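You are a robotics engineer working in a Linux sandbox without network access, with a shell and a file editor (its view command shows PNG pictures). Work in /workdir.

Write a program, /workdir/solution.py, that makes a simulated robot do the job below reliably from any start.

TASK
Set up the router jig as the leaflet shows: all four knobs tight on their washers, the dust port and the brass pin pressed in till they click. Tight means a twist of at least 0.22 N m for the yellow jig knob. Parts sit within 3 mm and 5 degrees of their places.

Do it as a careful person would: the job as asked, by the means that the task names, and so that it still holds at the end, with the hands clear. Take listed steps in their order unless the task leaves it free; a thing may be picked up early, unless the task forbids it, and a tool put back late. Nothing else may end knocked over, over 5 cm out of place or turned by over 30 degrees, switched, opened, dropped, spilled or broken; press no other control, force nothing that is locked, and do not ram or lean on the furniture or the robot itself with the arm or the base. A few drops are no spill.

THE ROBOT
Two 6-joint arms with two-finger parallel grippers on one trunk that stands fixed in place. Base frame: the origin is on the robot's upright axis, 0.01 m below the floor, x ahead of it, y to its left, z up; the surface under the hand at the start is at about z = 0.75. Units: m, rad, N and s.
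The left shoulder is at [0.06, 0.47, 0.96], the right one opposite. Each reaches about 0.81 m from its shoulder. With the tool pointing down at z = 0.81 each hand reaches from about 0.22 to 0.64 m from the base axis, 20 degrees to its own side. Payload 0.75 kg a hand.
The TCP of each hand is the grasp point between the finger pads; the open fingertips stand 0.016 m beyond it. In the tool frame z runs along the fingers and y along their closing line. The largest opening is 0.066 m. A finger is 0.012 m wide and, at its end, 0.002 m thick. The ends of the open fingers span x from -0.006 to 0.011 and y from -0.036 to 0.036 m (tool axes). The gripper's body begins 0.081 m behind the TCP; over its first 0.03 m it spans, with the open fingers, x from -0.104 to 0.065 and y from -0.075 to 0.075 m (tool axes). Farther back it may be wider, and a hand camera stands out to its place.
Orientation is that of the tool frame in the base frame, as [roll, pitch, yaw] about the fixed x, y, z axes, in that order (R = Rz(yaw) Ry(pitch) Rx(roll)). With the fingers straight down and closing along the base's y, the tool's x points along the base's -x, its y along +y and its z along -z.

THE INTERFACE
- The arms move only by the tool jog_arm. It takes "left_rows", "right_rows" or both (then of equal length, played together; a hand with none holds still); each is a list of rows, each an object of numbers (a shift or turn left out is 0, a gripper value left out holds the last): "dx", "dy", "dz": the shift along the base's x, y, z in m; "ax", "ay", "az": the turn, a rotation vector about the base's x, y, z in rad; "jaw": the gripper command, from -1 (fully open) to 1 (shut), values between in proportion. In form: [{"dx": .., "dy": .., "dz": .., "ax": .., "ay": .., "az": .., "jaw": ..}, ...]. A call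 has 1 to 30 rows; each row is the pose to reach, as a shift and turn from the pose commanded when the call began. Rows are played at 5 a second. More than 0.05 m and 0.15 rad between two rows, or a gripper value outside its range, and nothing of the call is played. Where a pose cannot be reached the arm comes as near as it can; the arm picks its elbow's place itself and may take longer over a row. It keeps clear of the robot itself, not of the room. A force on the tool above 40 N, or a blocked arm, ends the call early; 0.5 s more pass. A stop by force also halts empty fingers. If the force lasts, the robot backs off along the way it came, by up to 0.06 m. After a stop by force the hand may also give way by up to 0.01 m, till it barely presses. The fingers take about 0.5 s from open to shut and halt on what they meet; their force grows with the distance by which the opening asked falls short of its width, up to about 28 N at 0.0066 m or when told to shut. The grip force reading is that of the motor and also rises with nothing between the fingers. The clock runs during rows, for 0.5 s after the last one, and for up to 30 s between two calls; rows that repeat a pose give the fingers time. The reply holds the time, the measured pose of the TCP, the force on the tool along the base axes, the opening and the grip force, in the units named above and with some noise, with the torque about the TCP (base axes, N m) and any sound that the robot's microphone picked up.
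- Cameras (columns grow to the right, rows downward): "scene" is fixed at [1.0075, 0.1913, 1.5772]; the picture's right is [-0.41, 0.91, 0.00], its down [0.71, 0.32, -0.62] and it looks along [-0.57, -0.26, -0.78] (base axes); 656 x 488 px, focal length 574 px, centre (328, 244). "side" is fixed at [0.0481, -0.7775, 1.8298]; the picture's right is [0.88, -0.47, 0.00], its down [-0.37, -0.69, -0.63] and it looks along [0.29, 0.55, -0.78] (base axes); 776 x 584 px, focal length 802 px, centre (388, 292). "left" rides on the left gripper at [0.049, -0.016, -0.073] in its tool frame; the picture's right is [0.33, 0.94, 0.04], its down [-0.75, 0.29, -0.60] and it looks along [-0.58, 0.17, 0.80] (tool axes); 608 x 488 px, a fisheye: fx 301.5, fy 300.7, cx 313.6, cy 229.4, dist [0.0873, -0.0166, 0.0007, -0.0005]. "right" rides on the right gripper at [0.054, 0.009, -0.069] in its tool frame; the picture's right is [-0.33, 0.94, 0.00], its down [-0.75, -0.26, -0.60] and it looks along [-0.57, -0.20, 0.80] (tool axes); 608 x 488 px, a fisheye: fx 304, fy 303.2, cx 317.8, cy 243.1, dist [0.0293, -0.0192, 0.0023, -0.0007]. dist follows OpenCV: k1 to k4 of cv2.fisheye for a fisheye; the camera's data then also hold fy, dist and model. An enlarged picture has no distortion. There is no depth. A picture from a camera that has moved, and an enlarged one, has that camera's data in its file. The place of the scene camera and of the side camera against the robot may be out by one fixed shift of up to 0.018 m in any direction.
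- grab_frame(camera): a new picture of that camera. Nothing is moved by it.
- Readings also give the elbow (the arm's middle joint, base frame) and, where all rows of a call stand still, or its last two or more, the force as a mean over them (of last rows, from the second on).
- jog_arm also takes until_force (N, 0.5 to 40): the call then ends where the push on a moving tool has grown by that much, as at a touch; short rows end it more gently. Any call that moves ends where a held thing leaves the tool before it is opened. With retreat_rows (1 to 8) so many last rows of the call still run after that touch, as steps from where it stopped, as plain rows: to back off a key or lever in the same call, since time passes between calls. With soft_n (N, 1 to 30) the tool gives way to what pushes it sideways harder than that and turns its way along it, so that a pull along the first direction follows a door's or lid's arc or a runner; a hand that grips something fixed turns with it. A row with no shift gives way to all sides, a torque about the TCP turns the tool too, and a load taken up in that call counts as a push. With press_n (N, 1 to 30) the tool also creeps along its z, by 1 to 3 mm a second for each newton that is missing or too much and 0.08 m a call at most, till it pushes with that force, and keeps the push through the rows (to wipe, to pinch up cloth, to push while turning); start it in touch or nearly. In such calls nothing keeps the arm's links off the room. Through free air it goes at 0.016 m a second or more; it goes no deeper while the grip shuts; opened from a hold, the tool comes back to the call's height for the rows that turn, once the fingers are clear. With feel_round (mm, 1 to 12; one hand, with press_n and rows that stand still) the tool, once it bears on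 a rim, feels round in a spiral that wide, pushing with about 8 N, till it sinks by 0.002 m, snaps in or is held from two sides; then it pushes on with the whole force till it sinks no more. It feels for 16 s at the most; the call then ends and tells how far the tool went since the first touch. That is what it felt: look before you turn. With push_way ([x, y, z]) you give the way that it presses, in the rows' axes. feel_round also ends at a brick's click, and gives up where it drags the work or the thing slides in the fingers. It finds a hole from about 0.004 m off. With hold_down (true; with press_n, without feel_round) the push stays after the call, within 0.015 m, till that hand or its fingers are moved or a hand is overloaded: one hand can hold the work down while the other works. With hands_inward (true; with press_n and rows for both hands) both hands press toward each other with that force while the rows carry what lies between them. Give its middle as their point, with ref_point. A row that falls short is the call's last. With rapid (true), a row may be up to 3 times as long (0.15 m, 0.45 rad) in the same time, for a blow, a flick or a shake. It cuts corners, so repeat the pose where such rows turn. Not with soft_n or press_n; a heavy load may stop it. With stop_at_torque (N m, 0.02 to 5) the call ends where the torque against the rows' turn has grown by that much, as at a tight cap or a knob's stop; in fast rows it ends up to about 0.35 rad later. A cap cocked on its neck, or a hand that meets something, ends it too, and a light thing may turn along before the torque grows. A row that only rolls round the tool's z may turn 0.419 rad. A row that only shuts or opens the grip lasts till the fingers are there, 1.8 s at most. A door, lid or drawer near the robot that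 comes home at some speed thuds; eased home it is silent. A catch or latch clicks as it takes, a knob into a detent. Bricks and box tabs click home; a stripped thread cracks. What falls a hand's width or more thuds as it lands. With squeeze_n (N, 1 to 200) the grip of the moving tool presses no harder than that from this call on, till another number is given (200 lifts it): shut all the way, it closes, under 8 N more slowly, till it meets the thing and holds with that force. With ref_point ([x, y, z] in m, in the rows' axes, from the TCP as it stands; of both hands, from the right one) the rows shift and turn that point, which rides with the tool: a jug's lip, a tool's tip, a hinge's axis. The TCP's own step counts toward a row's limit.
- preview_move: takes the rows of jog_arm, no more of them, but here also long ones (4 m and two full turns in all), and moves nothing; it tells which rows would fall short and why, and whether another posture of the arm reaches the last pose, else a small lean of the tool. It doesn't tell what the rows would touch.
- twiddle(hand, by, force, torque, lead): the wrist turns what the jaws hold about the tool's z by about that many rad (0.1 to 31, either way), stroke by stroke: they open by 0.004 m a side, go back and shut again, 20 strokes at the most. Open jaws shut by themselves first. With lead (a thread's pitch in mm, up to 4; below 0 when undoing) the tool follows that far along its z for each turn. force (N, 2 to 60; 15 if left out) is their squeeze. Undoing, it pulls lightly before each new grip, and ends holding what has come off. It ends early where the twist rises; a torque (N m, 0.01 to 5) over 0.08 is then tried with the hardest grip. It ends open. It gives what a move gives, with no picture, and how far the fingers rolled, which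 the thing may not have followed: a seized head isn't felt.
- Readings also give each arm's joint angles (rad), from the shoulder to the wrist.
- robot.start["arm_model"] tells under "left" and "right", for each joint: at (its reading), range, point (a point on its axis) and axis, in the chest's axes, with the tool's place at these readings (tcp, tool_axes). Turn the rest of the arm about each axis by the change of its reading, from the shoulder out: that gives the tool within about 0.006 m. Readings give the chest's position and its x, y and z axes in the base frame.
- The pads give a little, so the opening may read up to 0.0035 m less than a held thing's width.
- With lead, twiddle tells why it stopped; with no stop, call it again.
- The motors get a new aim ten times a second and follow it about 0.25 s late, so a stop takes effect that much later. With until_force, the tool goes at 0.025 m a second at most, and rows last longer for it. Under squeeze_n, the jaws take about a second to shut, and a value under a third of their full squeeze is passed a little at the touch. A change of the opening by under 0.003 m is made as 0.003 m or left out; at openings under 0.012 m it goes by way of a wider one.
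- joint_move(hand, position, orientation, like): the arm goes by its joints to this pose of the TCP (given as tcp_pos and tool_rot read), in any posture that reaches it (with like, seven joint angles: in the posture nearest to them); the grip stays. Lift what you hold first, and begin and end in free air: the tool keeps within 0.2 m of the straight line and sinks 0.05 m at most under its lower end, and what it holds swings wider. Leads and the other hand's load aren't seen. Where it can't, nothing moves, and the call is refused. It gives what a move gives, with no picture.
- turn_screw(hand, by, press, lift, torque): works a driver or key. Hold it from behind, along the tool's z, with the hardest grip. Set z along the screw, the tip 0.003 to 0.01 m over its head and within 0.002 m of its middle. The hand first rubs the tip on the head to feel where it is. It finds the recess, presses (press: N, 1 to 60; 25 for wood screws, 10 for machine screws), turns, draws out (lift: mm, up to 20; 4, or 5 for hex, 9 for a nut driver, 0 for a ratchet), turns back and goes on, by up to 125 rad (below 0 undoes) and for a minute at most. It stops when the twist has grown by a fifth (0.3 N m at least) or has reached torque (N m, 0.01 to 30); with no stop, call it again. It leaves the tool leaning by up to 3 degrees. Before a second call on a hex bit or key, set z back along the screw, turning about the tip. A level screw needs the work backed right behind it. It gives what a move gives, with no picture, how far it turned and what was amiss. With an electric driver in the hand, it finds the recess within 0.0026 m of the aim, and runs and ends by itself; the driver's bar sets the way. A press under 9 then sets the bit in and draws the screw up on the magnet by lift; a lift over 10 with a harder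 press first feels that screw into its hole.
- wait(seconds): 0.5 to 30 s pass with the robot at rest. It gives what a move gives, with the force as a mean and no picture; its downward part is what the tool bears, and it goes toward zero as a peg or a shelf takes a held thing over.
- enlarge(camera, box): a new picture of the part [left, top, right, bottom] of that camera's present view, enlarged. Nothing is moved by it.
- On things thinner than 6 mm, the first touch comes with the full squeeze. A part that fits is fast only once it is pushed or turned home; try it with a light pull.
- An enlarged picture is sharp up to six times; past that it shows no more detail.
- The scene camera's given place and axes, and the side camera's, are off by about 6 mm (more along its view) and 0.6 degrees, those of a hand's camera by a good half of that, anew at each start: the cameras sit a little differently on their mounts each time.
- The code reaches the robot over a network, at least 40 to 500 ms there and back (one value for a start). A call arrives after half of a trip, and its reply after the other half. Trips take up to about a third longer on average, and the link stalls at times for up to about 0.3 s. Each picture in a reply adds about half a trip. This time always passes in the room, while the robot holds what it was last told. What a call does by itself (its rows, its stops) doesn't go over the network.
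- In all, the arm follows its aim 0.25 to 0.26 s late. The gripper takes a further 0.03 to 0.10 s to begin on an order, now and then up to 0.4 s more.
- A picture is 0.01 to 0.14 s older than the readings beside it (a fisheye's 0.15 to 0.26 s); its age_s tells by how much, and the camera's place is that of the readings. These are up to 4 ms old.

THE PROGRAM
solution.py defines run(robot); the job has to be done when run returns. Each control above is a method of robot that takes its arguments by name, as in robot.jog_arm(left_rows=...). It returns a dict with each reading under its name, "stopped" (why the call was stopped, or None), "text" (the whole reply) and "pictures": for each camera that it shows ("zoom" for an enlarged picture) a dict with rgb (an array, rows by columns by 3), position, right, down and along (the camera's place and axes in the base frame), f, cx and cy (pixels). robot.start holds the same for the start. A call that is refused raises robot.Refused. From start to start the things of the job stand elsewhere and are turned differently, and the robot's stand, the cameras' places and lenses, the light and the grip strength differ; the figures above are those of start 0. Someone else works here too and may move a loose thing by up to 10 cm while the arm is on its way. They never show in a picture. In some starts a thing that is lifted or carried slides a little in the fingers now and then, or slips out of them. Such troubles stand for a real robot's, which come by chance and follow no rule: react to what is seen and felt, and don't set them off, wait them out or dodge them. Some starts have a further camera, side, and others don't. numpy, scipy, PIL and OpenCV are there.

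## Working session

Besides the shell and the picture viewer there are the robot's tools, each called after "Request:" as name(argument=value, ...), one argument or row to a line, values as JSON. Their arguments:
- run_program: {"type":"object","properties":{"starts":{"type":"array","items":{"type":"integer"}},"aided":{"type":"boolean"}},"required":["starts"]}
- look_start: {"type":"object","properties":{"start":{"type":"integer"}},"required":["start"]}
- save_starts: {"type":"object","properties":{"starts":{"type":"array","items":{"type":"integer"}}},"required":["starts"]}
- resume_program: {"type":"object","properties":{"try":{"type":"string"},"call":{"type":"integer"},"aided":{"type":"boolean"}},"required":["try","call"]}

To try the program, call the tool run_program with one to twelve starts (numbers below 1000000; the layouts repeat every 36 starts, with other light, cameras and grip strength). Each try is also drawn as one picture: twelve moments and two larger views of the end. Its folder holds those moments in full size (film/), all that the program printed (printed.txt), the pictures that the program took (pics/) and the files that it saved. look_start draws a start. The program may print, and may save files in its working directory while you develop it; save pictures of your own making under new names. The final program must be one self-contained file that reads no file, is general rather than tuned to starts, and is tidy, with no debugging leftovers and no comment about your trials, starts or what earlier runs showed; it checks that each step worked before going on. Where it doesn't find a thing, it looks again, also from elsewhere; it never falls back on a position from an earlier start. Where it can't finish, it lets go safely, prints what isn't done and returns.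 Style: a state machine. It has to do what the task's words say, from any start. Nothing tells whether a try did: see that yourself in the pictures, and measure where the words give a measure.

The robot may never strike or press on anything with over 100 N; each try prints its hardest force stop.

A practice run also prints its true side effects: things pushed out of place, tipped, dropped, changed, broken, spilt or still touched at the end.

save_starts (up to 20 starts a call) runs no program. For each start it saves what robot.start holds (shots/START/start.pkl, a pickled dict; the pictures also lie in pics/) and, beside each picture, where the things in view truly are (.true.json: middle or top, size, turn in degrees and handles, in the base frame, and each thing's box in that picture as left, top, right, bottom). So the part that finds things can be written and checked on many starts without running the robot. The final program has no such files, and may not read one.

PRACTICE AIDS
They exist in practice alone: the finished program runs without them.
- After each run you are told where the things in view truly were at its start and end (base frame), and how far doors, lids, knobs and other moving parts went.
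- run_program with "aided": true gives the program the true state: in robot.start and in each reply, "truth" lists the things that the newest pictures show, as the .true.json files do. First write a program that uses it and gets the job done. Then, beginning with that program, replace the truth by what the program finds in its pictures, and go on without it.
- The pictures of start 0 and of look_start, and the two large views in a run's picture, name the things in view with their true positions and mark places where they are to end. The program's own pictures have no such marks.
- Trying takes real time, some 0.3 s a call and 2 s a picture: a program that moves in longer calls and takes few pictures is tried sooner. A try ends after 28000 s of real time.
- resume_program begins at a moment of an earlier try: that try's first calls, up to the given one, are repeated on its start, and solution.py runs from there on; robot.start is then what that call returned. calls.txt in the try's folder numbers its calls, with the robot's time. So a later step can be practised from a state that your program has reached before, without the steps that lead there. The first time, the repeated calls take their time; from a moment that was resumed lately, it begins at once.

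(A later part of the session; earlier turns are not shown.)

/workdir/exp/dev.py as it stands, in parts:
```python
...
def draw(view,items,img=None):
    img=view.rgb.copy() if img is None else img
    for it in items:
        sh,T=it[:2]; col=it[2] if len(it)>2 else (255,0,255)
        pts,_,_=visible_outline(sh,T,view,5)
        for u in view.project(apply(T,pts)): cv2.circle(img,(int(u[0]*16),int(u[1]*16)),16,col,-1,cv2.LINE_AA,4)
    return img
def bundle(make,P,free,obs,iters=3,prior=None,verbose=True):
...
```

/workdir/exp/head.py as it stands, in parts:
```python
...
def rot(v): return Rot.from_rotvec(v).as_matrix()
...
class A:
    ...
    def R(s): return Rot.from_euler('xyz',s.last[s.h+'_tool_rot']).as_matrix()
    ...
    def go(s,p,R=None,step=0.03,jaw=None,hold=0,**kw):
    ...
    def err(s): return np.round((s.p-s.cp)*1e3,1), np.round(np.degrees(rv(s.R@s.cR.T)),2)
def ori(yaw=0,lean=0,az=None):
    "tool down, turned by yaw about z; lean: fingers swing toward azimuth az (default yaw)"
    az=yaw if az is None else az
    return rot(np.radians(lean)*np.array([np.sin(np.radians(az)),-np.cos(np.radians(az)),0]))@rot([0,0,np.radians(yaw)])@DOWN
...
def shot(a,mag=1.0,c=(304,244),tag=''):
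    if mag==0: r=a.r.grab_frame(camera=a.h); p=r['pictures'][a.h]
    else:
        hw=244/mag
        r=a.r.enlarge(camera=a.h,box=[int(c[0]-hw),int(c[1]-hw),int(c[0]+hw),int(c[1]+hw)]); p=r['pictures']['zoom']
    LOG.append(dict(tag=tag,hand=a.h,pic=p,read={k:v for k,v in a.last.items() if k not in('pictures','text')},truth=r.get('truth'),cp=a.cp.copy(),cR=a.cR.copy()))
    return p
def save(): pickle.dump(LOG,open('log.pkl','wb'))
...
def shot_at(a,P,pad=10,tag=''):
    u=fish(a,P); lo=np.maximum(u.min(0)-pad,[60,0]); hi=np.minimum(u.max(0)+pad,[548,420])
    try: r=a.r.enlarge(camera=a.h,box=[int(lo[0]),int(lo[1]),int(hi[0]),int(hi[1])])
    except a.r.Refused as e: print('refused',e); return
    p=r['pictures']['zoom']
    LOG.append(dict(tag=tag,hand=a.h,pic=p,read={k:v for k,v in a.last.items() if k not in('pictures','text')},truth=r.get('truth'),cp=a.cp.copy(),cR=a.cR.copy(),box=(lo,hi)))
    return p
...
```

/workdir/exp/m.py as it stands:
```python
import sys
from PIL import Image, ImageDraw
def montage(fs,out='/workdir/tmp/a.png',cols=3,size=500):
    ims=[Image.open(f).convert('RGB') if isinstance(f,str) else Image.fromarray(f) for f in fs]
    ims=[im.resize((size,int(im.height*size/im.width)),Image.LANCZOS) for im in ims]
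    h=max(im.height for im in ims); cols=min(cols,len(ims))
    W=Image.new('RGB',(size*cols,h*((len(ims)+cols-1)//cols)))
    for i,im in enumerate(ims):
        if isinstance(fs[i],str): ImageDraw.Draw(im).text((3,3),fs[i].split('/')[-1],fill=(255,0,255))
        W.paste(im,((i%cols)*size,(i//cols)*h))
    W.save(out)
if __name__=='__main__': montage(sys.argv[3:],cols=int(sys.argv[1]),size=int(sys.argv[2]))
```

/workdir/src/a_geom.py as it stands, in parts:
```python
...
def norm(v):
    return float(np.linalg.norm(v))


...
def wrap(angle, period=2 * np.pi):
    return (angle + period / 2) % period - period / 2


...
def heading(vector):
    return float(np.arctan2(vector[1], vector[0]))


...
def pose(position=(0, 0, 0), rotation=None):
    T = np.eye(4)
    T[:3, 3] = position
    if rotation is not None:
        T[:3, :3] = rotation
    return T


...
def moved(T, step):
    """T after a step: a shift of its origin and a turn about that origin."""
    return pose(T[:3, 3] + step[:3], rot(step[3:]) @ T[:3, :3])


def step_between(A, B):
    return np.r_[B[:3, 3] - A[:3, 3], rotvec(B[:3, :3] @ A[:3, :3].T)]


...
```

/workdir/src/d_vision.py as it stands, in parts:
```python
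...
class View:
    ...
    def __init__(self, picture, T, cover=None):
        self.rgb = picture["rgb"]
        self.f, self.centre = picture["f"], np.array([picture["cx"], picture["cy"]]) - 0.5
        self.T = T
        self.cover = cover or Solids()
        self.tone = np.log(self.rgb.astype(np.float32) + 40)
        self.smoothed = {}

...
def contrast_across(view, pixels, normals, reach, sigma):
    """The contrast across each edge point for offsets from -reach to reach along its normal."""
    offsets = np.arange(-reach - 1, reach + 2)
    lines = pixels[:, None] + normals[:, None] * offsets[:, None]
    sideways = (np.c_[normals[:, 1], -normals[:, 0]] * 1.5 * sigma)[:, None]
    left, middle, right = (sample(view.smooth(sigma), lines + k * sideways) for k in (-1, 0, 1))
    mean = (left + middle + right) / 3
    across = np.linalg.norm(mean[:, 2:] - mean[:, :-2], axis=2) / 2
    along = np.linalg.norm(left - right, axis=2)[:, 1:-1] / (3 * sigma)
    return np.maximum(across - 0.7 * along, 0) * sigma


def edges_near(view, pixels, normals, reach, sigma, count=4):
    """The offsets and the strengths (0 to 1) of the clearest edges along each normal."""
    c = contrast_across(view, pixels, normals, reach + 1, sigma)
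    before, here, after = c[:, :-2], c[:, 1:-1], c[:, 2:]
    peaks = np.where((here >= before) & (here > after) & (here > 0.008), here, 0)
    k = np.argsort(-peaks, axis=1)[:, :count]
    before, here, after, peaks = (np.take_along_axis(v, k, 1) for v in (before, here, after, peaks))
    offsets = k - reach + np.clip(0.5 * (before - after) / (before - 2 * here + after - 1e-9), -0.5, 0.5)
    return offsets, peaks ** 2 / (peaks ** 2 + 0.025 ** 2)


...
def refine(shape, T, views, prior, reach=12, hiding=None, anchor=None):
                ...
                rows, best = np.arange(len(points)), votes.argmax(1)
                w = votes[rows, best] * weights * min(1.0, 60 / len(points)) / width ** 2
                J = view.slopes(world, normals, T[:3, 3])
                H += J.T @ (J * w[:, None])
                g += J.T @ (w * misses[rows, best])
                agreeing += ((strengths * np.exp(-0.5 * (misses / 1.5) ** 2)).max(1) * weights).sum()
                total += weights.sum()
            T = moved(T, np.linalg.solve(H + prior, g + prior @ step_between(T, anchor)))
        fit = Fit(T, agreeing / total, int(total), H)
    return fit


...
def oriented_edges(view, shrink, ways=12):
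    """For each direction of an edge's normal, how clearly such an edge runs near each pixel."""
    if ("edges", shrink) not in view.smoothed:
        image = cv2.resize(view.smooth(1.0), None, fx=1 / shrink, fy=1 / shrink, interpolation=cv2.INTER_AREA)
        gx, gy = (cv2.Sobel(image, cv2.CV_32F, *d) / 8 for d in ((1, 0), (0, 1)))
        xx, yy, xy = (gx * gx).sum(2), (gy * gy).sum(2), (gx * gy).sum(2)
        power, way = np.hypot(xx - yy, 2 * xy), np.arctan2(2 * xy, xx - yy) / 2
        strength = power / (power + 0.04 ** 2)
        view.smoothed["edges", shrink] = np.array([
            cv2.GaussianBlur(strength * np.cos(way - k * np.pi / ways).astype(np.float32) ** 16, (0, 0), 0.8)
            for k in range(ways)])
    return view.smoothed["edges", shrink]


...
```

View /workdir/tmp/a0.png

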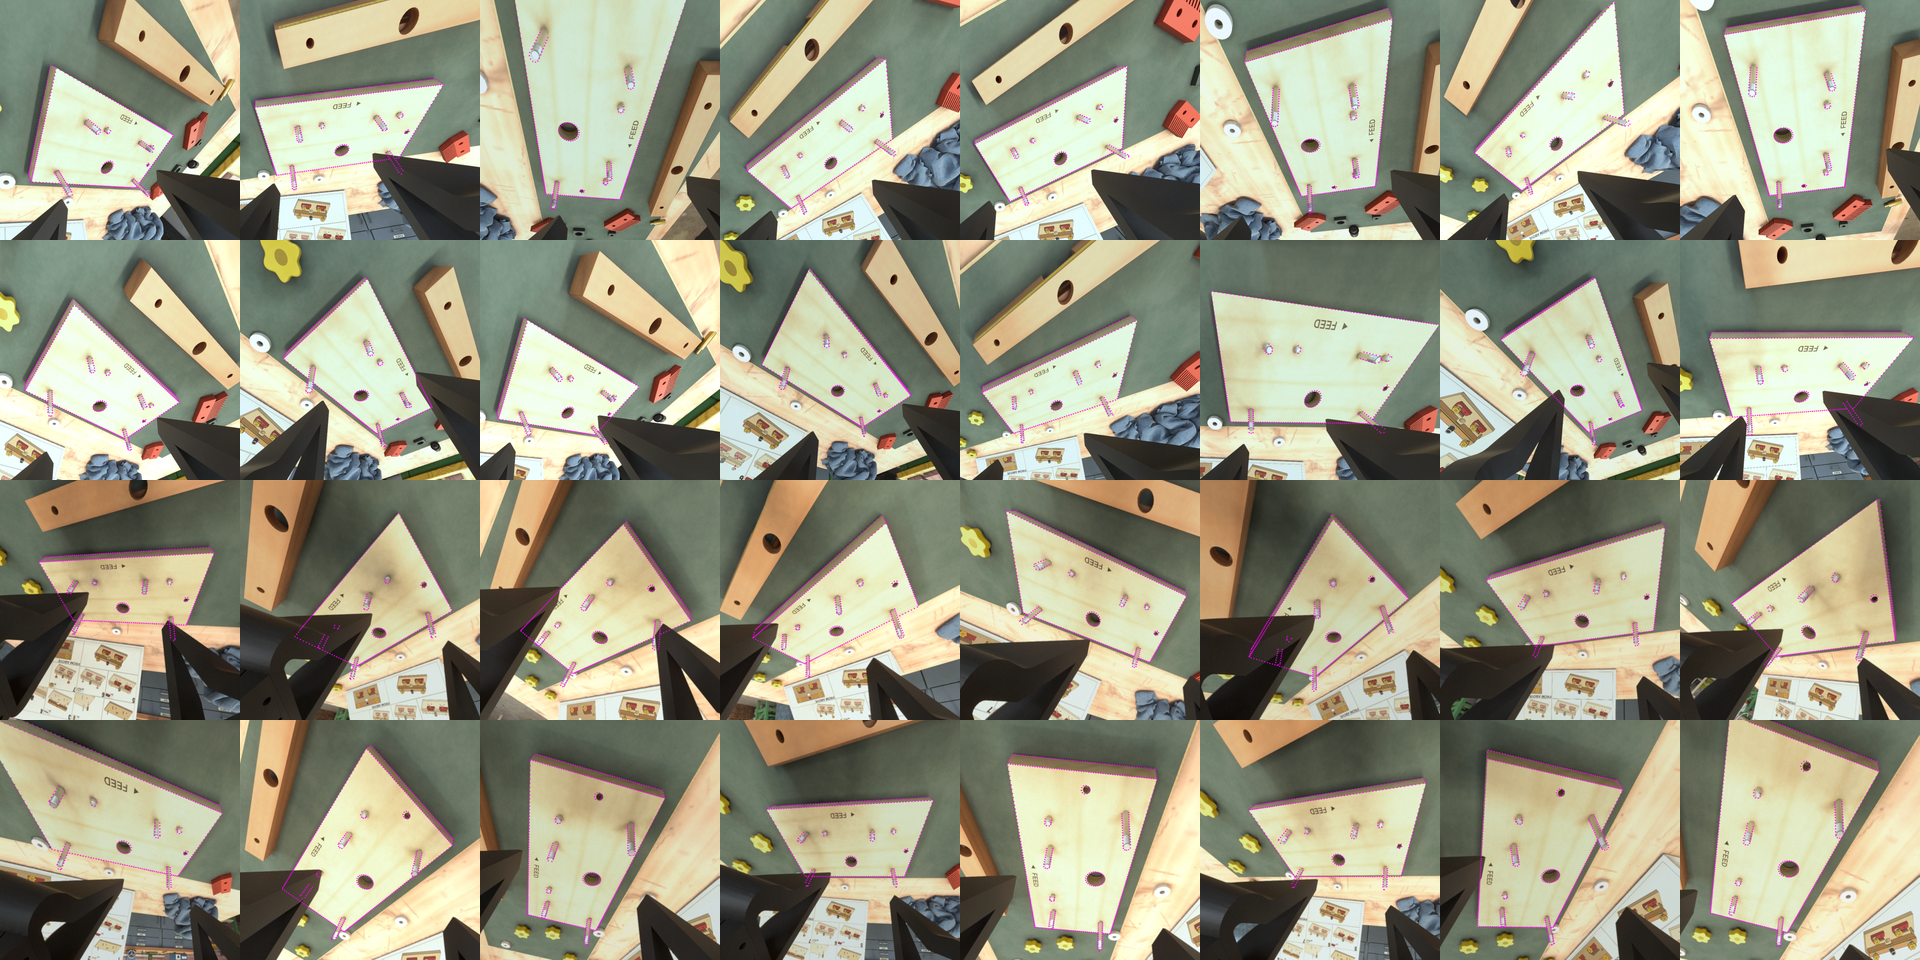

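```bash
cd /workdir; python3 - <<'E'
import re
s=open('src/d_vision.py').read()
s=s.replace("self.tone = np.log(self.rgb.astype(np.float32) + 40)","self.tone = self.rgb.astype(np.float32)")
s=s.replace("""    return np.maximum(across - 0.7 * along, 0) * sigma
""","""    return np.maximum(across - 0.7 * along, 0) * sigma, mean[:, 1:-1].mean(2) + 40
""")
s=s.replace("""    c = contrast_across(view, pixels, normals, reach + 1, sigma)
    before, here, after = c[:, :-2], c[:, 1:-1], c[:, 2:]
    peaks = np.where((here >= before) & (here > after) & (here > 0.008), here, 0)
""","""    c, brightness = contrast_across(view, pixels, normals, reach + 1, sigma)
    before, here, after = c[:, :-2], c[:, 1:-1], c[:, 2:]
    peaks = np.where((here >= before) & (here > after) & (here > 0.8), here / brightness[:, 1:-1], 0)
""")
s=s.replace("""interpolation=cv2.INTER_AREA)
        gx""","""interpolation=cv2.INTER_AREA)
        image = np.log(image + 40)
        gx""")
s=s.replace("agreeing / total, int(total)","float(agreeing / total), int(total)")
open('src/d_vision.py','w').write(s)
E
sed -i 's/print(round(f.support,2),end=. .); //; s/^    print(\[round(o\[1\].*//' exp/fitbase.py; python3 exp/fitbase.py
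cat > src/e_kin.py <<'E'

# ---------------------------------------------------------------- arm kinematics

UPPER, CRANK, FOREARM, WRIST = 0.3, 0.05955, 0.3, 0.1997
LOWEST = np.array([-3.05, -1.81, 0.04, -3.05, -1.83, -3.05])
HIGHEST = np.array([3.05, 1.22, 3.1, 3.05, 2.19, 3.05])
ENCODER = 2 * np.pi / 4096
DOWN = np.diag([-1.0, 1.0, -1.0])


class Chain:
    """Kinematics of one arm; the left arm mirrors the right one."""

    def __init__(self, shoulder):
        self.shoulder = np.array(shoulder, float)
        self.side = 1.0 if shoulder[1] < 0 else -1.0

    def frames(self, q):
        """The joints' points and axes, and the pose of the tool."""
        s = self.side
        turn = rot(EZ * s * q[0])
        upper = turn @ rot(EY * q[1])
        elbow = self.shoulder + upper @ [CRANK, 0, UPPER]
        fore = upper @ rot(EY * (q[2] - np.pi / 2)) @ rot(EX * s * q[3])
        wrist = elbow + fore[:, 0] * FOREARM
        hand = fore @ rot(EY * q[4]) @ rot(EX * s * q[5])
        points = np.array([self.shoulder, self.shoulder, elbow, wrist, wrist, wrist])
        axes = np.array([s * EZ, turn[:, 1], turn[:, 1], s * fore[:, 0], fore[:, 1], s * hand[:, 0]])
        return points, axes, pose(wrist + hand[:, 0] * WRIST, hand @ rot(EY * np.pi / 2))

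    def tool(self, q):
        return self.frames(q)[2]

    def jacobian(self, q, point=None):
        points, axes, tool = self.frames(q)
        return np.r_[np.cross(axes, (tool[:3, 3] if point is None else point) - points).T, axes.T]

    def joints(self, T, near):
        """The joint angles nearest to near that give this tool pose, or None."""
        s = self.side
        to_wrist = T[:3, 3] - T[:3, 2] * WRIST - self.shoulder
        link, span = np.hypot(UPPER, CRANK), norm(to_wrist)
        bend = (span ** 2 - link ** 2 - FOREARM ** 2) / (2 * link * FOREARM)
        if abs(bend) > 1:
            return None
        bend, crank = np.arccos(bend), np.arctan2(CRANK, UPPER)
        pitch = np.arctan2(norm(to_wrist[:2]), to_wrist[2])
        pitch -= np.arctan2(FOREARM * np.sin(bend), link + FOREARM * np.cos(bend))
        arm = np.array([s * heading(to_wrist), pitch - crank, bend + crank])
        fore = rot(EZ * s * arm[0]) @ rot(EY * (arm[1] + arm[2] - np.pi / 2))
        M = fore.T @ T[:3, :3] @ rot(-EY * np.pi / 2)
        a, b, c = np.arctan2(M[1, 0], -M[2, 0]), np.arccos(np.clip(M[0, 0], -1, 1)), np.arctan2(M[0, 1], M[0, 2])
        options = [np.r_[arm, wrap(np.array(w))] for w in ((s * a, b, s * c), (s * a + np.pi, -b, s * c + np.pi))]
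        return min(options, key=lambda q: abs(q[3] - near[3]))

    def loads(self, q):
        """The moments that a unit weight at the elbow, the wrist and the tool puts on the joints."""
        points, axes, tool = self.frames(q)
        return [(np.cross(spot - points, -EZ) * axes).sum(1) for spot in (points[2], points[3], tool[:3, 3])]

E
cat > exp/kin.py <<'E'
exec(open('/workdir/exp/dev.py').read())
D=pickle.load(open('tmp/basefits.pkl','rb'))
for s in D:
  for h in ('right','left'):
    ch=Chain([.06,.47 if h=='left' else -.47,.96]); rows=[d for d in D[s] if d[0]['hand']==h]
    E=[];Q=[];err=[];lag=[]
    for l,Tc,Tb,sup,H,T0 in rows:
        q=np.delete(np.array(l['read'][h+'_joint angles']),2); Tr=pose(l['read'][h+'_tcp_pos'],Rotation.from_euler('xyz',l['read'][h+'_tool_rot']).as_matrix())
        q2=ch.joints(Tr,q); E.append(np.r_[step_between(ch.tool(q),Tr),q2-q]*1e3); Q.append(q2)
        Ttrue=T0@inv(Tb)@Tr; e=step_between(Tr,Ttrue); dq=ch.joints(Ttrue,q)-q2
        lg=ch.joints(pose(l['cp'],l['cR']),q)-q2
        if s==0: print(h[0],q2,(e[:3]*1e3).round(1),(e[3:]/DEG).round(1),'dq',(dq*1e3).round(0),'lag',(lg*1e3).round(0))
    print(s,h,np.mean(E,0),np.std(E,0))
E
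python3 exp/kin.py
```

```text
17.606085777282715
[0.26 0.87] W=79.92(0.02) H=21.24(0.04) hx=-0.04(0.04) hy=32.03(0.04) hr=14.75(0.03) px=-131.99(0.05) py=5.98(0.06) pr=4.01(0.04) fx=109.96(0.03) fy=55.07(0.03) fh=61.43(0.23) c1=87.99(0.05) c2=-51.97(0.05) cy=-37.97(0.03) ch=39.63(0.24) dd=41.94(0.07) dh=11.28(0.25) sr=3.97(0.01) ch1=1.81(0.24) dr=4.19(0.04)
16.47300934791565
[0.27 0.85] W=79.95(0.02) H=21.30(0.05) hx=-0.08(0.04) hy=32.06(0.04) hr=14.76(0.03) px=-132.01(0.06) py=6.00(0.06) pr=3.98(0.04) fx=110.04(0.03) fy=55.07(0.04) fh=61.33(0.24) c1=87.97(0.06) c2=-52.09(0.06) cy=-37.92(0.03) ch=39.55(0.25) dd=42.06(0.07) dh=11.18(0.27) sr=3.96(0.01) ch1=1.61(0.24) dr=4.17(0.04)
r [ 0.48  0.37  1.55  0.5   1.03 -0.47] [-2.8 -6.1  3. ] [ 2.6  0.2 -3.7] dq [-20. -41.  69.  57. -52.  -1.] lag [  6.   6.  -7. -14. -19.   7.]
r [ 0.95  0.32  1.52 -0.28  1.07  0.83] [-11.9   0.4  -1.6] [ 3.   1.6 -2.3] dq [  4. -31.  49.  41. -36.  45.] lag [  8.  17. -18. -15.   7.  19.]
r [ 0.6   0.57  1.    0.27  1.44 -1.4 ] [ 2.9 -3.8  3.4] [ 3.   0.3 -2.6] dq [-24. -31.  52.  46. -50.   6.] lag [  4. -19.  34.  -7. -50.  -5.]
r [ 1.04  0.32  1.36 -0.3   1.21  1.39] [-12.6   4.2  -2.2] [ 3.4  1.5 -1.7] dq [ 11. -28.  48.  37. -46.  52.] lag [  1.  11. -15.   3.   6.   2.]
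r [ 0.83  0.32  1.32 -0.03  1.29  0.93] [-10.3   3.5   2.2] [ 3.2  1.3 -2.1] dq [  2. -33.  46.  46. -37.  37.] lag [ -5. -21.  -8.   2.   3.  -4.]
r [ 0.43  0.24  1.49  0.33  1.13 -1.29] [ 0.6 -6.8  3.5] [ 3.  -0.1 -3.1] dq [-28. -32.  48.  50. -43.   3.] lag [  9.  -7.  18. -12. -41.   6.]
r [ 0.86  0.6   1.01 -0.18  1.38  1.27] [-9.9  4.  -0.3] [ 3.4  1.5 -1.8] dq [ -1. -35.  59.  53. -47.  37.] lag [  2.  17. -30.  -1.  16.   8.]
r [ 0.52  0.5   0.98  0.2   1.54 -1.2 ] [ 0.5 -4.8  2.9] [ 3.1  0.1 -2.2] dq [-26. -38.  61.  47. -51.   4.] lag [  5. -18.  31. -11. -43.  -1.]
r [ 0.71  0.12  1.65  0.02  1.01 -0.25] [-6.3 -3.6  1.5] [ 3.1  0.8 -2.6] dq [-12. -38.  52.  43. -39.  25.] lag [ 17. -28.  18. -33. -25.  39.]
r [ 0.67  0.53  1.24  0.09  1.27 -0.58] [-3.5 -4.2  2.1] [ 3.   0.4 -2.8] dq [-18. -42.  69.  46. -55.  14.] lag [  6.  -0.   2. -16. -20.   4.]
r [ 0.55  0.35  1.52  0.26  1.04 -0.27] [-4.7 -4.6  3. ] [ 3.   0.3 -3.2] dq [-17. -42.  65.  51. -50.  11.] lag [  8. -29.   7. -22. -22.  22.]
r [ 0.78  0.41  1.26  0.    1.2  -0.26] [-4.1 -3.3  2.5] [ 2.9  1.4 -2.4] dq [-16. -33.  48.  48. -34.  21.] lag [ 15.  -2.   8. -29. -19.  19.]
r [ 1.16  0.57  0.97 -0.51  1.58  1.27] [-12.4   3.3  -6.3] [ 2.8  1.9 -1. ] dq [  8. -26.  50.  49. -35.  49.] lag [  0.  17. -26.  -3.  11.   7.]
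r [ 0.7   0.75  0.89 -0.03  1.39  0.34] [-7.9 -1.8  1.4] [ 3.2  0.8 -2.2] dq [-11. -58. 102.  49. -69.  24.] lag [  5.  12. -17. -13.  -0.   7.]
r [ 0.69  0.68  0.98  0.1   1.51 -0.71] [-1.6 -3.7  2.6] [ 2.9  0.5 -2.5] dq [-21. -43.  71.  46. -54.  11.] lag [  7. -40.   9. -17. -15.   8.]
r [ 0.87  0.48  1.43 -0.22  1.    0.64] [-10.   -1.1  -0.1] [ 3.1  1.3 -2.7] dq [ -2. -35.  57.  42. -42.  40.] lag [  9. -25.  -5. -20.   3.  25.]
0 right [-0.08  0.16 -0.13  0.3   0.04 -0.52  0.31  0.14  0.3   0.09 -0.44  0.79] [0.22 0.2  0.41 0.78 1.09 1.32 0.58 0.98 1.31 0.97 1.4  1.41]
l [ 0.92  0.58  1.17 -0.05  1.13  0.44] [-4.5 -3.1  2.7] [ 0.7 -2.6 -0.8] dq [ 26. -15.  22. -52. -22.  24.] lag [  6.  20. -45. -15.  25.   5.]
l [ 0.75  0.67  1.04 -0.03  1.22 -0.31] [-3.7 -2.3  2.8] [ 1.3 -2.1 -0.7] dq [ 22. -15.  20. -46. -15.  17.] lag [  6.   7. -19. -24.   1.  11.]
l [ 0.61  0.67  1.01  0.29  1.44 -0.59] [-1.8  0.5 -0.4] [ 1.9 -1.7 -0.4] dq [ 17. -11.  14. -44. -12.  12.] lag [  5.  -7. -10. -11.  -7.  -1.]
l [ 0.94  0.3   1.6  -0.15  0.82 -0.09] [-5.8 -2.4  2.6] [ 0.5 -2.1 -1.4] dq [ 24. -15.  20. -48. -18.  20.] lag [ 12. -25.   6. -35. -12.  37.]
l [ 0.88  0.5   0.98 -0.08  1.48  0.82] [-1.4 -3.9  3.3] [ 1.  -2.6 -0.1] dq [ 25.  -2.  -3. -50.  -7.  21.] lag [ -3.   9. -17.   1.   7.  -2.]
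l [ 0.79  0.4   1.42 -0.13  0.99 -0.39] [-3.9 -2.3  3.1] [ 1.  -1.9 -1.1] dq [ 21. -13.  16. -43. -12.  15.] lag [  5. -31.   8. -24. -16.  15.]
l [ 0.88  0.48  1.12 -0.13  1.2   0.28] [-4.1 -3.2  3.2] [ 0.7 -2.3 -0.6] dq [ 24. -13.  18. -47. -18.  20.] lag [  6.   8. -18. -12.   9.  12.]
l [ 0.61  0.62  1.2   0.41  1.04 -0.39] [-4.5 -0.2 -0.8] [ 1.6 -1.5 -0.9] dq [ 17. -14.  21. -39. -15.   7.] lag [  0.  -5.   1. -13.  -9.   3.]
l [ 1.04  0.73  0.89 -0.48  1.4   0.98] [-5.8 -7.4  4.6] [ 0.4 -3.3 -0.9] dq [ 32.  -8.  18. -58. -18.  34.] lag [  3.  13. -32.  -1.  17.   1.]
l [ 0.53  0.66  0.74  0.3   1.63 -0.71] [-1.2  0.  -0.3] [ 1.9 -1.2  0.3] dq [ 16.  -8.   9. -41.  -6.  12.] lag [  5. -12.  15. -17. -22.  -8.]
l [ 0.54  0.74  0.76  0.31  1.56 -1.22] [-0.8  1.1 -0.1] [ 2.1 -1.1 -0. ] dq [ 14.  -3.  -2. -42.   5.  11.] lag [  9. -19.  43. -12. -41. -11.]
l [ 0.91  0.79  0.7  -0.16  1.43  0.46] [-4.5 -4.5  3.3] [ 0.8 -2.6 -0.2] dq [ 27. -15.  24. -51. -21.  25.] lag [  6.   7. -21.  -8.  11.   4.]
l [ 0.45  0.62  0.87  0.42  1.49 -1.46] [-1.2  1.8 -1.7] [ 2.2 -0.7 -0.1] dq [ 12.  -2.  -1. -42.   6.  10.] lag [  3. -24.  42.  -8. -47. -16.]
l [ 0.88  0.48  1.26 -0.16  1.01  0.42] [-1.2 -3.6  2.8] [ 0.6 -1.2 -1. ] dq [ 12.   1.  -7. -22.   1.  -2.] lag [  7.  15. -30. -14.  17.  10.]
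l [ 0.64  0.26  1.53  0.15  0.97 -1.14] [-2.8  0.5  2.6] [ 1.7 -1.2 -1. ] dq [ 15.  -9.   1. -40.   9.   8.] lag [  6. -36.  24. -21. -36.  16.]
l [ 0.51  0.52  0.96  0.41  1.46 -1.21] [-1.1  1.9 -1.7] [ 2.  -0.9 -0.1] dq [ 12.  -5.   3. -40.   3.   8.] lag [  4. -16.  24. -11. -37.  -1.]
0 left [ 0.02 -0.07 -0.13 -0.84 -0.42  1.12  0.04 -0.45  1.42  0.12 -1.89  0.99] [0.24 0.19 0.44 1.14 1.17 1.08 0.58 1.07 1.05 0.99 1.21 1.09]
11 right [ 0.13  0.02  0.04  0.62 -0.59 -1.11 -0.08  0.01  0.   -0.09 -0.62  1.02] [0.26 0.32 0.38 0.87 0.98 1.13 0.78 1.06 1.48 1.17 1.28 1.19]Traceback (most recent call last):
  File "/workdir/exp/kin.py", line 10, in <module>
    Ttrue=T0@inv(Tb)@Tr; e=step_between(Tr,Ttrue); dq=ch.joints(Ttrue,q)-q2
                                                      ~~~~~~~~~~~~~~~~~~^~~
TypeError: unsupported operand type(s) for -: 'NoneType' and 'float'
```

```bash
cd /workdir; cat > exp/kin2.py <<'E'
exec(open('/workdir/exp/dev.py').read())
D=pickle.load(open('tmp/basefits.pkl','rb'))
for s in D:
  for h in ('right','left'):
    ch=Chain([.06,.47 if h=='left' else -.47,.96]); rows=[d for d in D[s] if d[0]['hand']==h and d[3]>.6]
    O=[]
    for l,Tc,Tb,sup,H,T0 in rows:
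        q=np.delete(np.array(l['read'][h+'_joint angles']),2); Tr=pose(l['read'][h+'_tcp_pos'],Rotation.from_euler('xyz',l['read'][h+'_tool_rot']).as_matrix())
        q2=ch.joints(Tr,q); lg=ch.joints(pose(l['cp'],l['cR']),q)-q2
        O.append((q,q2,inv(Tr)@Tc,inv(Tc)@Tb,lg))
    M=O[0][2]; 
    if s==0: print('mount spread',np.std([step_between(M,o[2]) for o in O],0)*1e3)
    for name,mask,useq in (('off',[0,0,0],0),('off+grav',[1,0,0],0),('off+grav q2',[1,0,0],1),('off+grav+lag',[1,1,0],0),('off+grav+lag+gain',[1,1,1],0)):
        def res(x):
            r=[]
            B=moved(T0,np.r_[x[12:15],0,0,x[15]])
            for q,q2,Mi,CB,lg in O:
                q=q2 if useq else q
                ld=ch.loads(q); g=ld[2]+np.r_[0,ld[0][1]*.5,0,0,0,0]
                T=ch.tool(q+x[:6]+mask[0]*x[17:23]*g+mask[1]*x[23:29]*np.tanh(lg/.005)+mask[2]*x[29:35]*(q-O[0][0]))
                CB=pose(CB[:3,3]*(1+x[16]),CB[:3,:3])
                Tm=B@inv(CB)@inv(moved(Mi if useq else M,x[6:12]))
                e=step_between(T,Tm); r.append(e/np.r_[[.0005]*3,[.002]*3])
            return np.r_[np.ravel(r),x[:6]/.05,x[6:9]/.003,x[9:12]/.006,x[12:15]/.0005,x[15]/.006,x[16]/.002,x[17:23]/.3,x[23:29]/.01,x[29:35]/.02]
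        o=least_squares(res,np.zeros(35)); x=o.x; r=o.fun[:6*len(O)].reshape(-1,6)*[.5,.5,.5,2,2,2]
        print(s,h,name,'rms',r.std(0),'\n    off',(x[:6]*1e3).round(),'mount',(x[6:12]*1e3).round(1),'grav',(x[17:23]*1e3).round() if mask[0] else '','lag',(x[23:29]*1e3).round(1) if mask[1] else '',(x[29:]*1e3).round(1) if mask[2] else '')
E
python3 exp/kin2.py
```

```text
mount spread [0.18 0.2  0.13 0.76 1.07 0.6 ]
0 right off rms [0.55 0.52 0.57 1.76 3.04 0.99] 
    off [-11.  -6.  12.  48. -34.  12.] mount [ 6.7 -1.6 -3.  -1.1  2.8  0.8] grav  lag  
0 right off+grav rms [0.53 0.52 0.47 1.99 3.3  0.92] 
    off [-11. -10.  30.  48. -35.  13.] mount [ 6.7 -1.5 -2.9 -1.1  1.7  0.8] grav [ -0.   3. -46.  27.  28.   0.] lag  
0 right off+grav q2 rms [0.55 0.42 0.33 2.06 2.95 0.74] 
    off [-12. -13.  26.  49. -34.  11.] mount [ 6.8 -1.6 -2.4  0.1  3.3  0.8] grav [ -0.   6. -36.  15.  17.   0.] lag  
0 right off+grav+lag rms [0.52 0.52 0.38 2.05 3.35 0.89] 
    off [-11.  -9.  32.  48. -35.  13.] mount [ 6.7 -1.4 -2.9 -1.8  1.4  0.7] grav [ -0.   1. -51.  27.  37.  -0.] lag [-0.2  0.4 -0.1  0.8  0.3 -0.1] 
0 right off+grav+lag+gain rms [0.4  0.33 0.37 1.85 3.08 1.83] 
    off [-16. -22.  46.  47. -32.  12.] mount [ 6.4 -1.5 -0.3 -1.9  1.6  0.7] grav [  0.   9. -83.  11.  82.   0.] lag [ 0.3  0.5 -0.4  0.5 -0.2 -0. ] [14.7 -5.8 -6.3 -1.  -5.6  2. ]
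mount spread [0.19 0.18 0.2  0.74 0.59 0.61]
0 left off rms [0.99 0.18 0.65 1.86 4.88 1.1 ] 
    off [ 20.   5.  -3. -49.  -9.  21.] mount [ 1.6 -1.7 -3.8  4.  -3.4 -0.1] grav  lag  
0 left off+grav rms [1.   0.18 0.65 1.89 4.69 1.08] 
    off [ 21.   9.  -7. -49. -10.  21.] mount [ 1.6 -1.7 -3.5  4.2 -3.7 -0.1] grav [-0. -4.  5.  3. 36.  0.] lag  
0 left off+grav q2 rms [0.95 0.21 0.53 1.44 5.02 0.67] 
    off [ 20.   3.  -8. -49.  -8.  19.] mount [ 1.6 -1.6 -4.2  4.6 -6.3 -0. ] grav [ 0.  5.  8. 19. 33.  0.] lag  
0 left off+grav+lag rms [0.99 0.17 0.61 1.79 4.69 1.05] 
    off [ 21.  15.   2. -49. -11.  22.] mount [ 1.6 -1.5 -3.6  4.4 -3.7 -0.1] grav [  0. -13. -18.  -0.  49.  -0.] lag [ 0.3  0.8  0.1  0.2 -0.5  0.9] 
0 left off+grav+lag+gain rms [0.94 0.22 0.57 1.67 4.6  1.3 ] 
    off [ 22. -28.  43. -49. -14.  24.] mount [ 1.3 -1.4 -3.4  4.5 -3.4 -0.1] grav [  -0.   47. -127.  -80.  101.    0.] lag [-0.4  0.9  0.6 -0.1  0.1  0.9] [  5.7 -14.2   5.7 -13.1   3.4   2.3]
11 right off rms [0.32 0.34 0.4  0.41 0.99 1.2 ] 
    off [  3.   7.  -8. -11.  16. -35.] mount [ 2.3 -5.5 -2.9  0.5 -0.4  0.7] grav  lag  
11 right off+grav rms [0.33 0.33 0.36 0.56 0.99 1.15] 
    off [  3.  11.  -8. -11.  16. -35.] mount [ 2.2 -5.5 -2.6  0.5 -1.   0.7] grav [ 0. -6. -4. 12. 20.  0.] lag  
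11 right off+grav q2 rms [0.3  0.13 0.29 0.58 0.94 0.56] 
    off [  3.  10. -13. -12.  17. -37.] mount [ 2.1 -5.6 -2.4 -1.6  0.7  0.7] grav [-0. -5. 10. 17. 15.  0.] lag  
11 right off+grav+lag rms [0.3  0.32 0.31 0.59 0.88 1.06] 
    off [  3.  11.  -9. -11.  16. -36.] mount [ 2.5 -5.6 -2.7  1.  -0.1  0.8] grav [-0. -6. -2.  9. 14. -0.] lag [ 0.7  0.3  0.7 -1.   0.1 -0.2] 
11 right off+grav+lag+gain rms [0.27 0.28 0.31 0.57 0.8  0.92] 
    off [  4.  15.  -8. -11.  13. -35.] mount [ 2.5 -5.5 -3.5  0.8 -0.   0.8] grav [-0. -8. -3.  4. 22.  0.] lag [ 0.3  0.3  0.8 -0.9  0.5 -0.2] [-3.5  3.4  4.4 -0.5  5.5  0.1]
11 left off rms [0.45 0.33 0.9  1.66 2.91 1.1 ] 
    off [ 42.   1.   7. -97. -37.  23.] mount [ 0.7 -2.2 -3.3  3.4  0.   0.1] grav  lag  
11 left off+grav rms [0.41 0.34 0.9  1.69 2.71 0.96] 
    off [ 42.  -3.   4. -97. -36.  22.] mount [ 0.6 -2.2 -2.5  3.4 -1.9  0.1] grav [ 0.  5.  8. 39. 41.  0.] lag  
11 left off+grav q2 rms [0.37 0.3  0.67 1.69 2.63 1.4 ] 
    off [ 42. -10.   8. -98. -36.  24.] mount [ 1.1 -2.2 -1.8  4.2 -2.  -0. ] grav [ 0. 12. -4. 43. 79.  0.] lag  
11 left off+grav+lag rms [0.45 0.32 0.78 1.84 2.79 0.81] 
    off [ 41.  -1.  13. -96. -37.  23.] mount [ 0.6 -2.3 -2.4  3.3 -2.2  0.1] grav [ -0.   2. -16.  41.  62.  -0.] lag [ 0.4 -0.3 -1.5  0.4 -1.4  0.4] 
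11 left off+grav+lag+gain rms [0.41 0.3  0.74 1.89 2.74 0.76] 
    off [ 42. -40.  44. -97. -43.  23.] mount [ 0.5 -2.2 -2.8  2.6 -1.3  0.1] grav [ -0.  53. -95.  30. 149.   0.] lag [ 0.2 -0.4 -1.6 -0.1 -2.   0.4] [  0.7 -18.7  -1.5   0.6   4.8   1.1]
```

```bash
cd /workdir
cat > exp/e3.py <<'E'
def short(r): return ' | '.join(l for l in r['text'].split('\n') if not any(l.startswith(k) for k in ('left_','right_','chest','clock')))
def run(robot):
    L=A(robot,'left');R=A(robot,'right'); out=[]
    for a in (L,R):
        a.ch=Chain([.06,.47 if a.h=='left' else -.47,.96])
    def rd(a): return np.delete(np.array(a.last[a.h+'_joint angles']),2)
    print(robot.preview_move(right_rows=[{'dx':.01},{'dx':.6}])['text'])
    for pl,pr in (([.40,.15,.87],[.45,-.4,.87]),([.35,.4,.87],[.42,-.08,.87]),([.55,.25,.88],[.35,-.3,.88])):
        for a,p in((L,pl),(R,pr)):
            Rt=ori(-30 if a is L else 30); a.last=robot.joint_move(hand=a.h,position=p,orientation=list(Rot.from_matrix(Rt).as_euler('xyz'))); a.cp=np.array(p);a.cR=Rt
            print(short(a.last),a.last['clock'],a.err()); a.q0=a.ch.joints(pose(a.cp,a.cR),rd(a))
        sg=np.array([.5,-1,1,1,1,1])
        for k in list(range(1,9))+list(range(7,-9,-1))+list(range(-7,4))+[-8,-7.5,-7,8,7.5,7,0]:
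            kw={}
            for a in (L,R):
                a.qc=a.q0+k*.005*sg; T=a.ch.tool(a.qc); st=step_between(pose(a.cp,a.cR),T); a.cp=T[:3,3];a.cR=T[:3,:3]
                kw[a.h+'_rows']=[dict(zip(['dx','dy','dz','ax','ay','az'],map(float,st*f))) for f in ((.5,1) if norm(st[:3])>.03 else (1,))]
            r=robot.jog_arm(**kw)
            for a in (L,R):
                a.last=r; out.append((a.h,k,a.qc,rd(a),a.ch.joints(pose(a.p,a.R),rd(a)),a.F,r[a.h+'_moment']))
    pickle.dump(out,open('fric.pkl','wb'))
    for a in (L,R):
        a.go([.42,.12 if a is L else -.12,.93],ori(-30 if a is L else 30))
        for jaw in (-1,-.5,0,.5,1):
            a.go(a.cp,jaw=jaw,hold=1); print(jaw,a.last[a.h+'_grip_width'],a.last[a.h+'_grasp_force'],a.last['clock'])
            if jaw in(-1,0,1): shot_at(a,a.p+np.array([[0,-.045,.02],[0,.045,.02],[.01,0,.03],[0,0,-.02]])@a.R.T,tag='jaw')
        shot(a,1.15,tag='wide'); a.go(a.cp,jaw=-1,hold=1); shot(a,1.15,tag='wide')
        a.go([.35,.35 if a is L else -.35,.95],ori(0))
    save()
    print(short(R.go([.8,-.35,.95]))); print(R.err()); print(short(R.go(R.cp+[-.05,0,0]))); print(R.err())
E
cat src/*.py exp/head.py exp/e3.py > solution.py
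```

```text
(no output)
```

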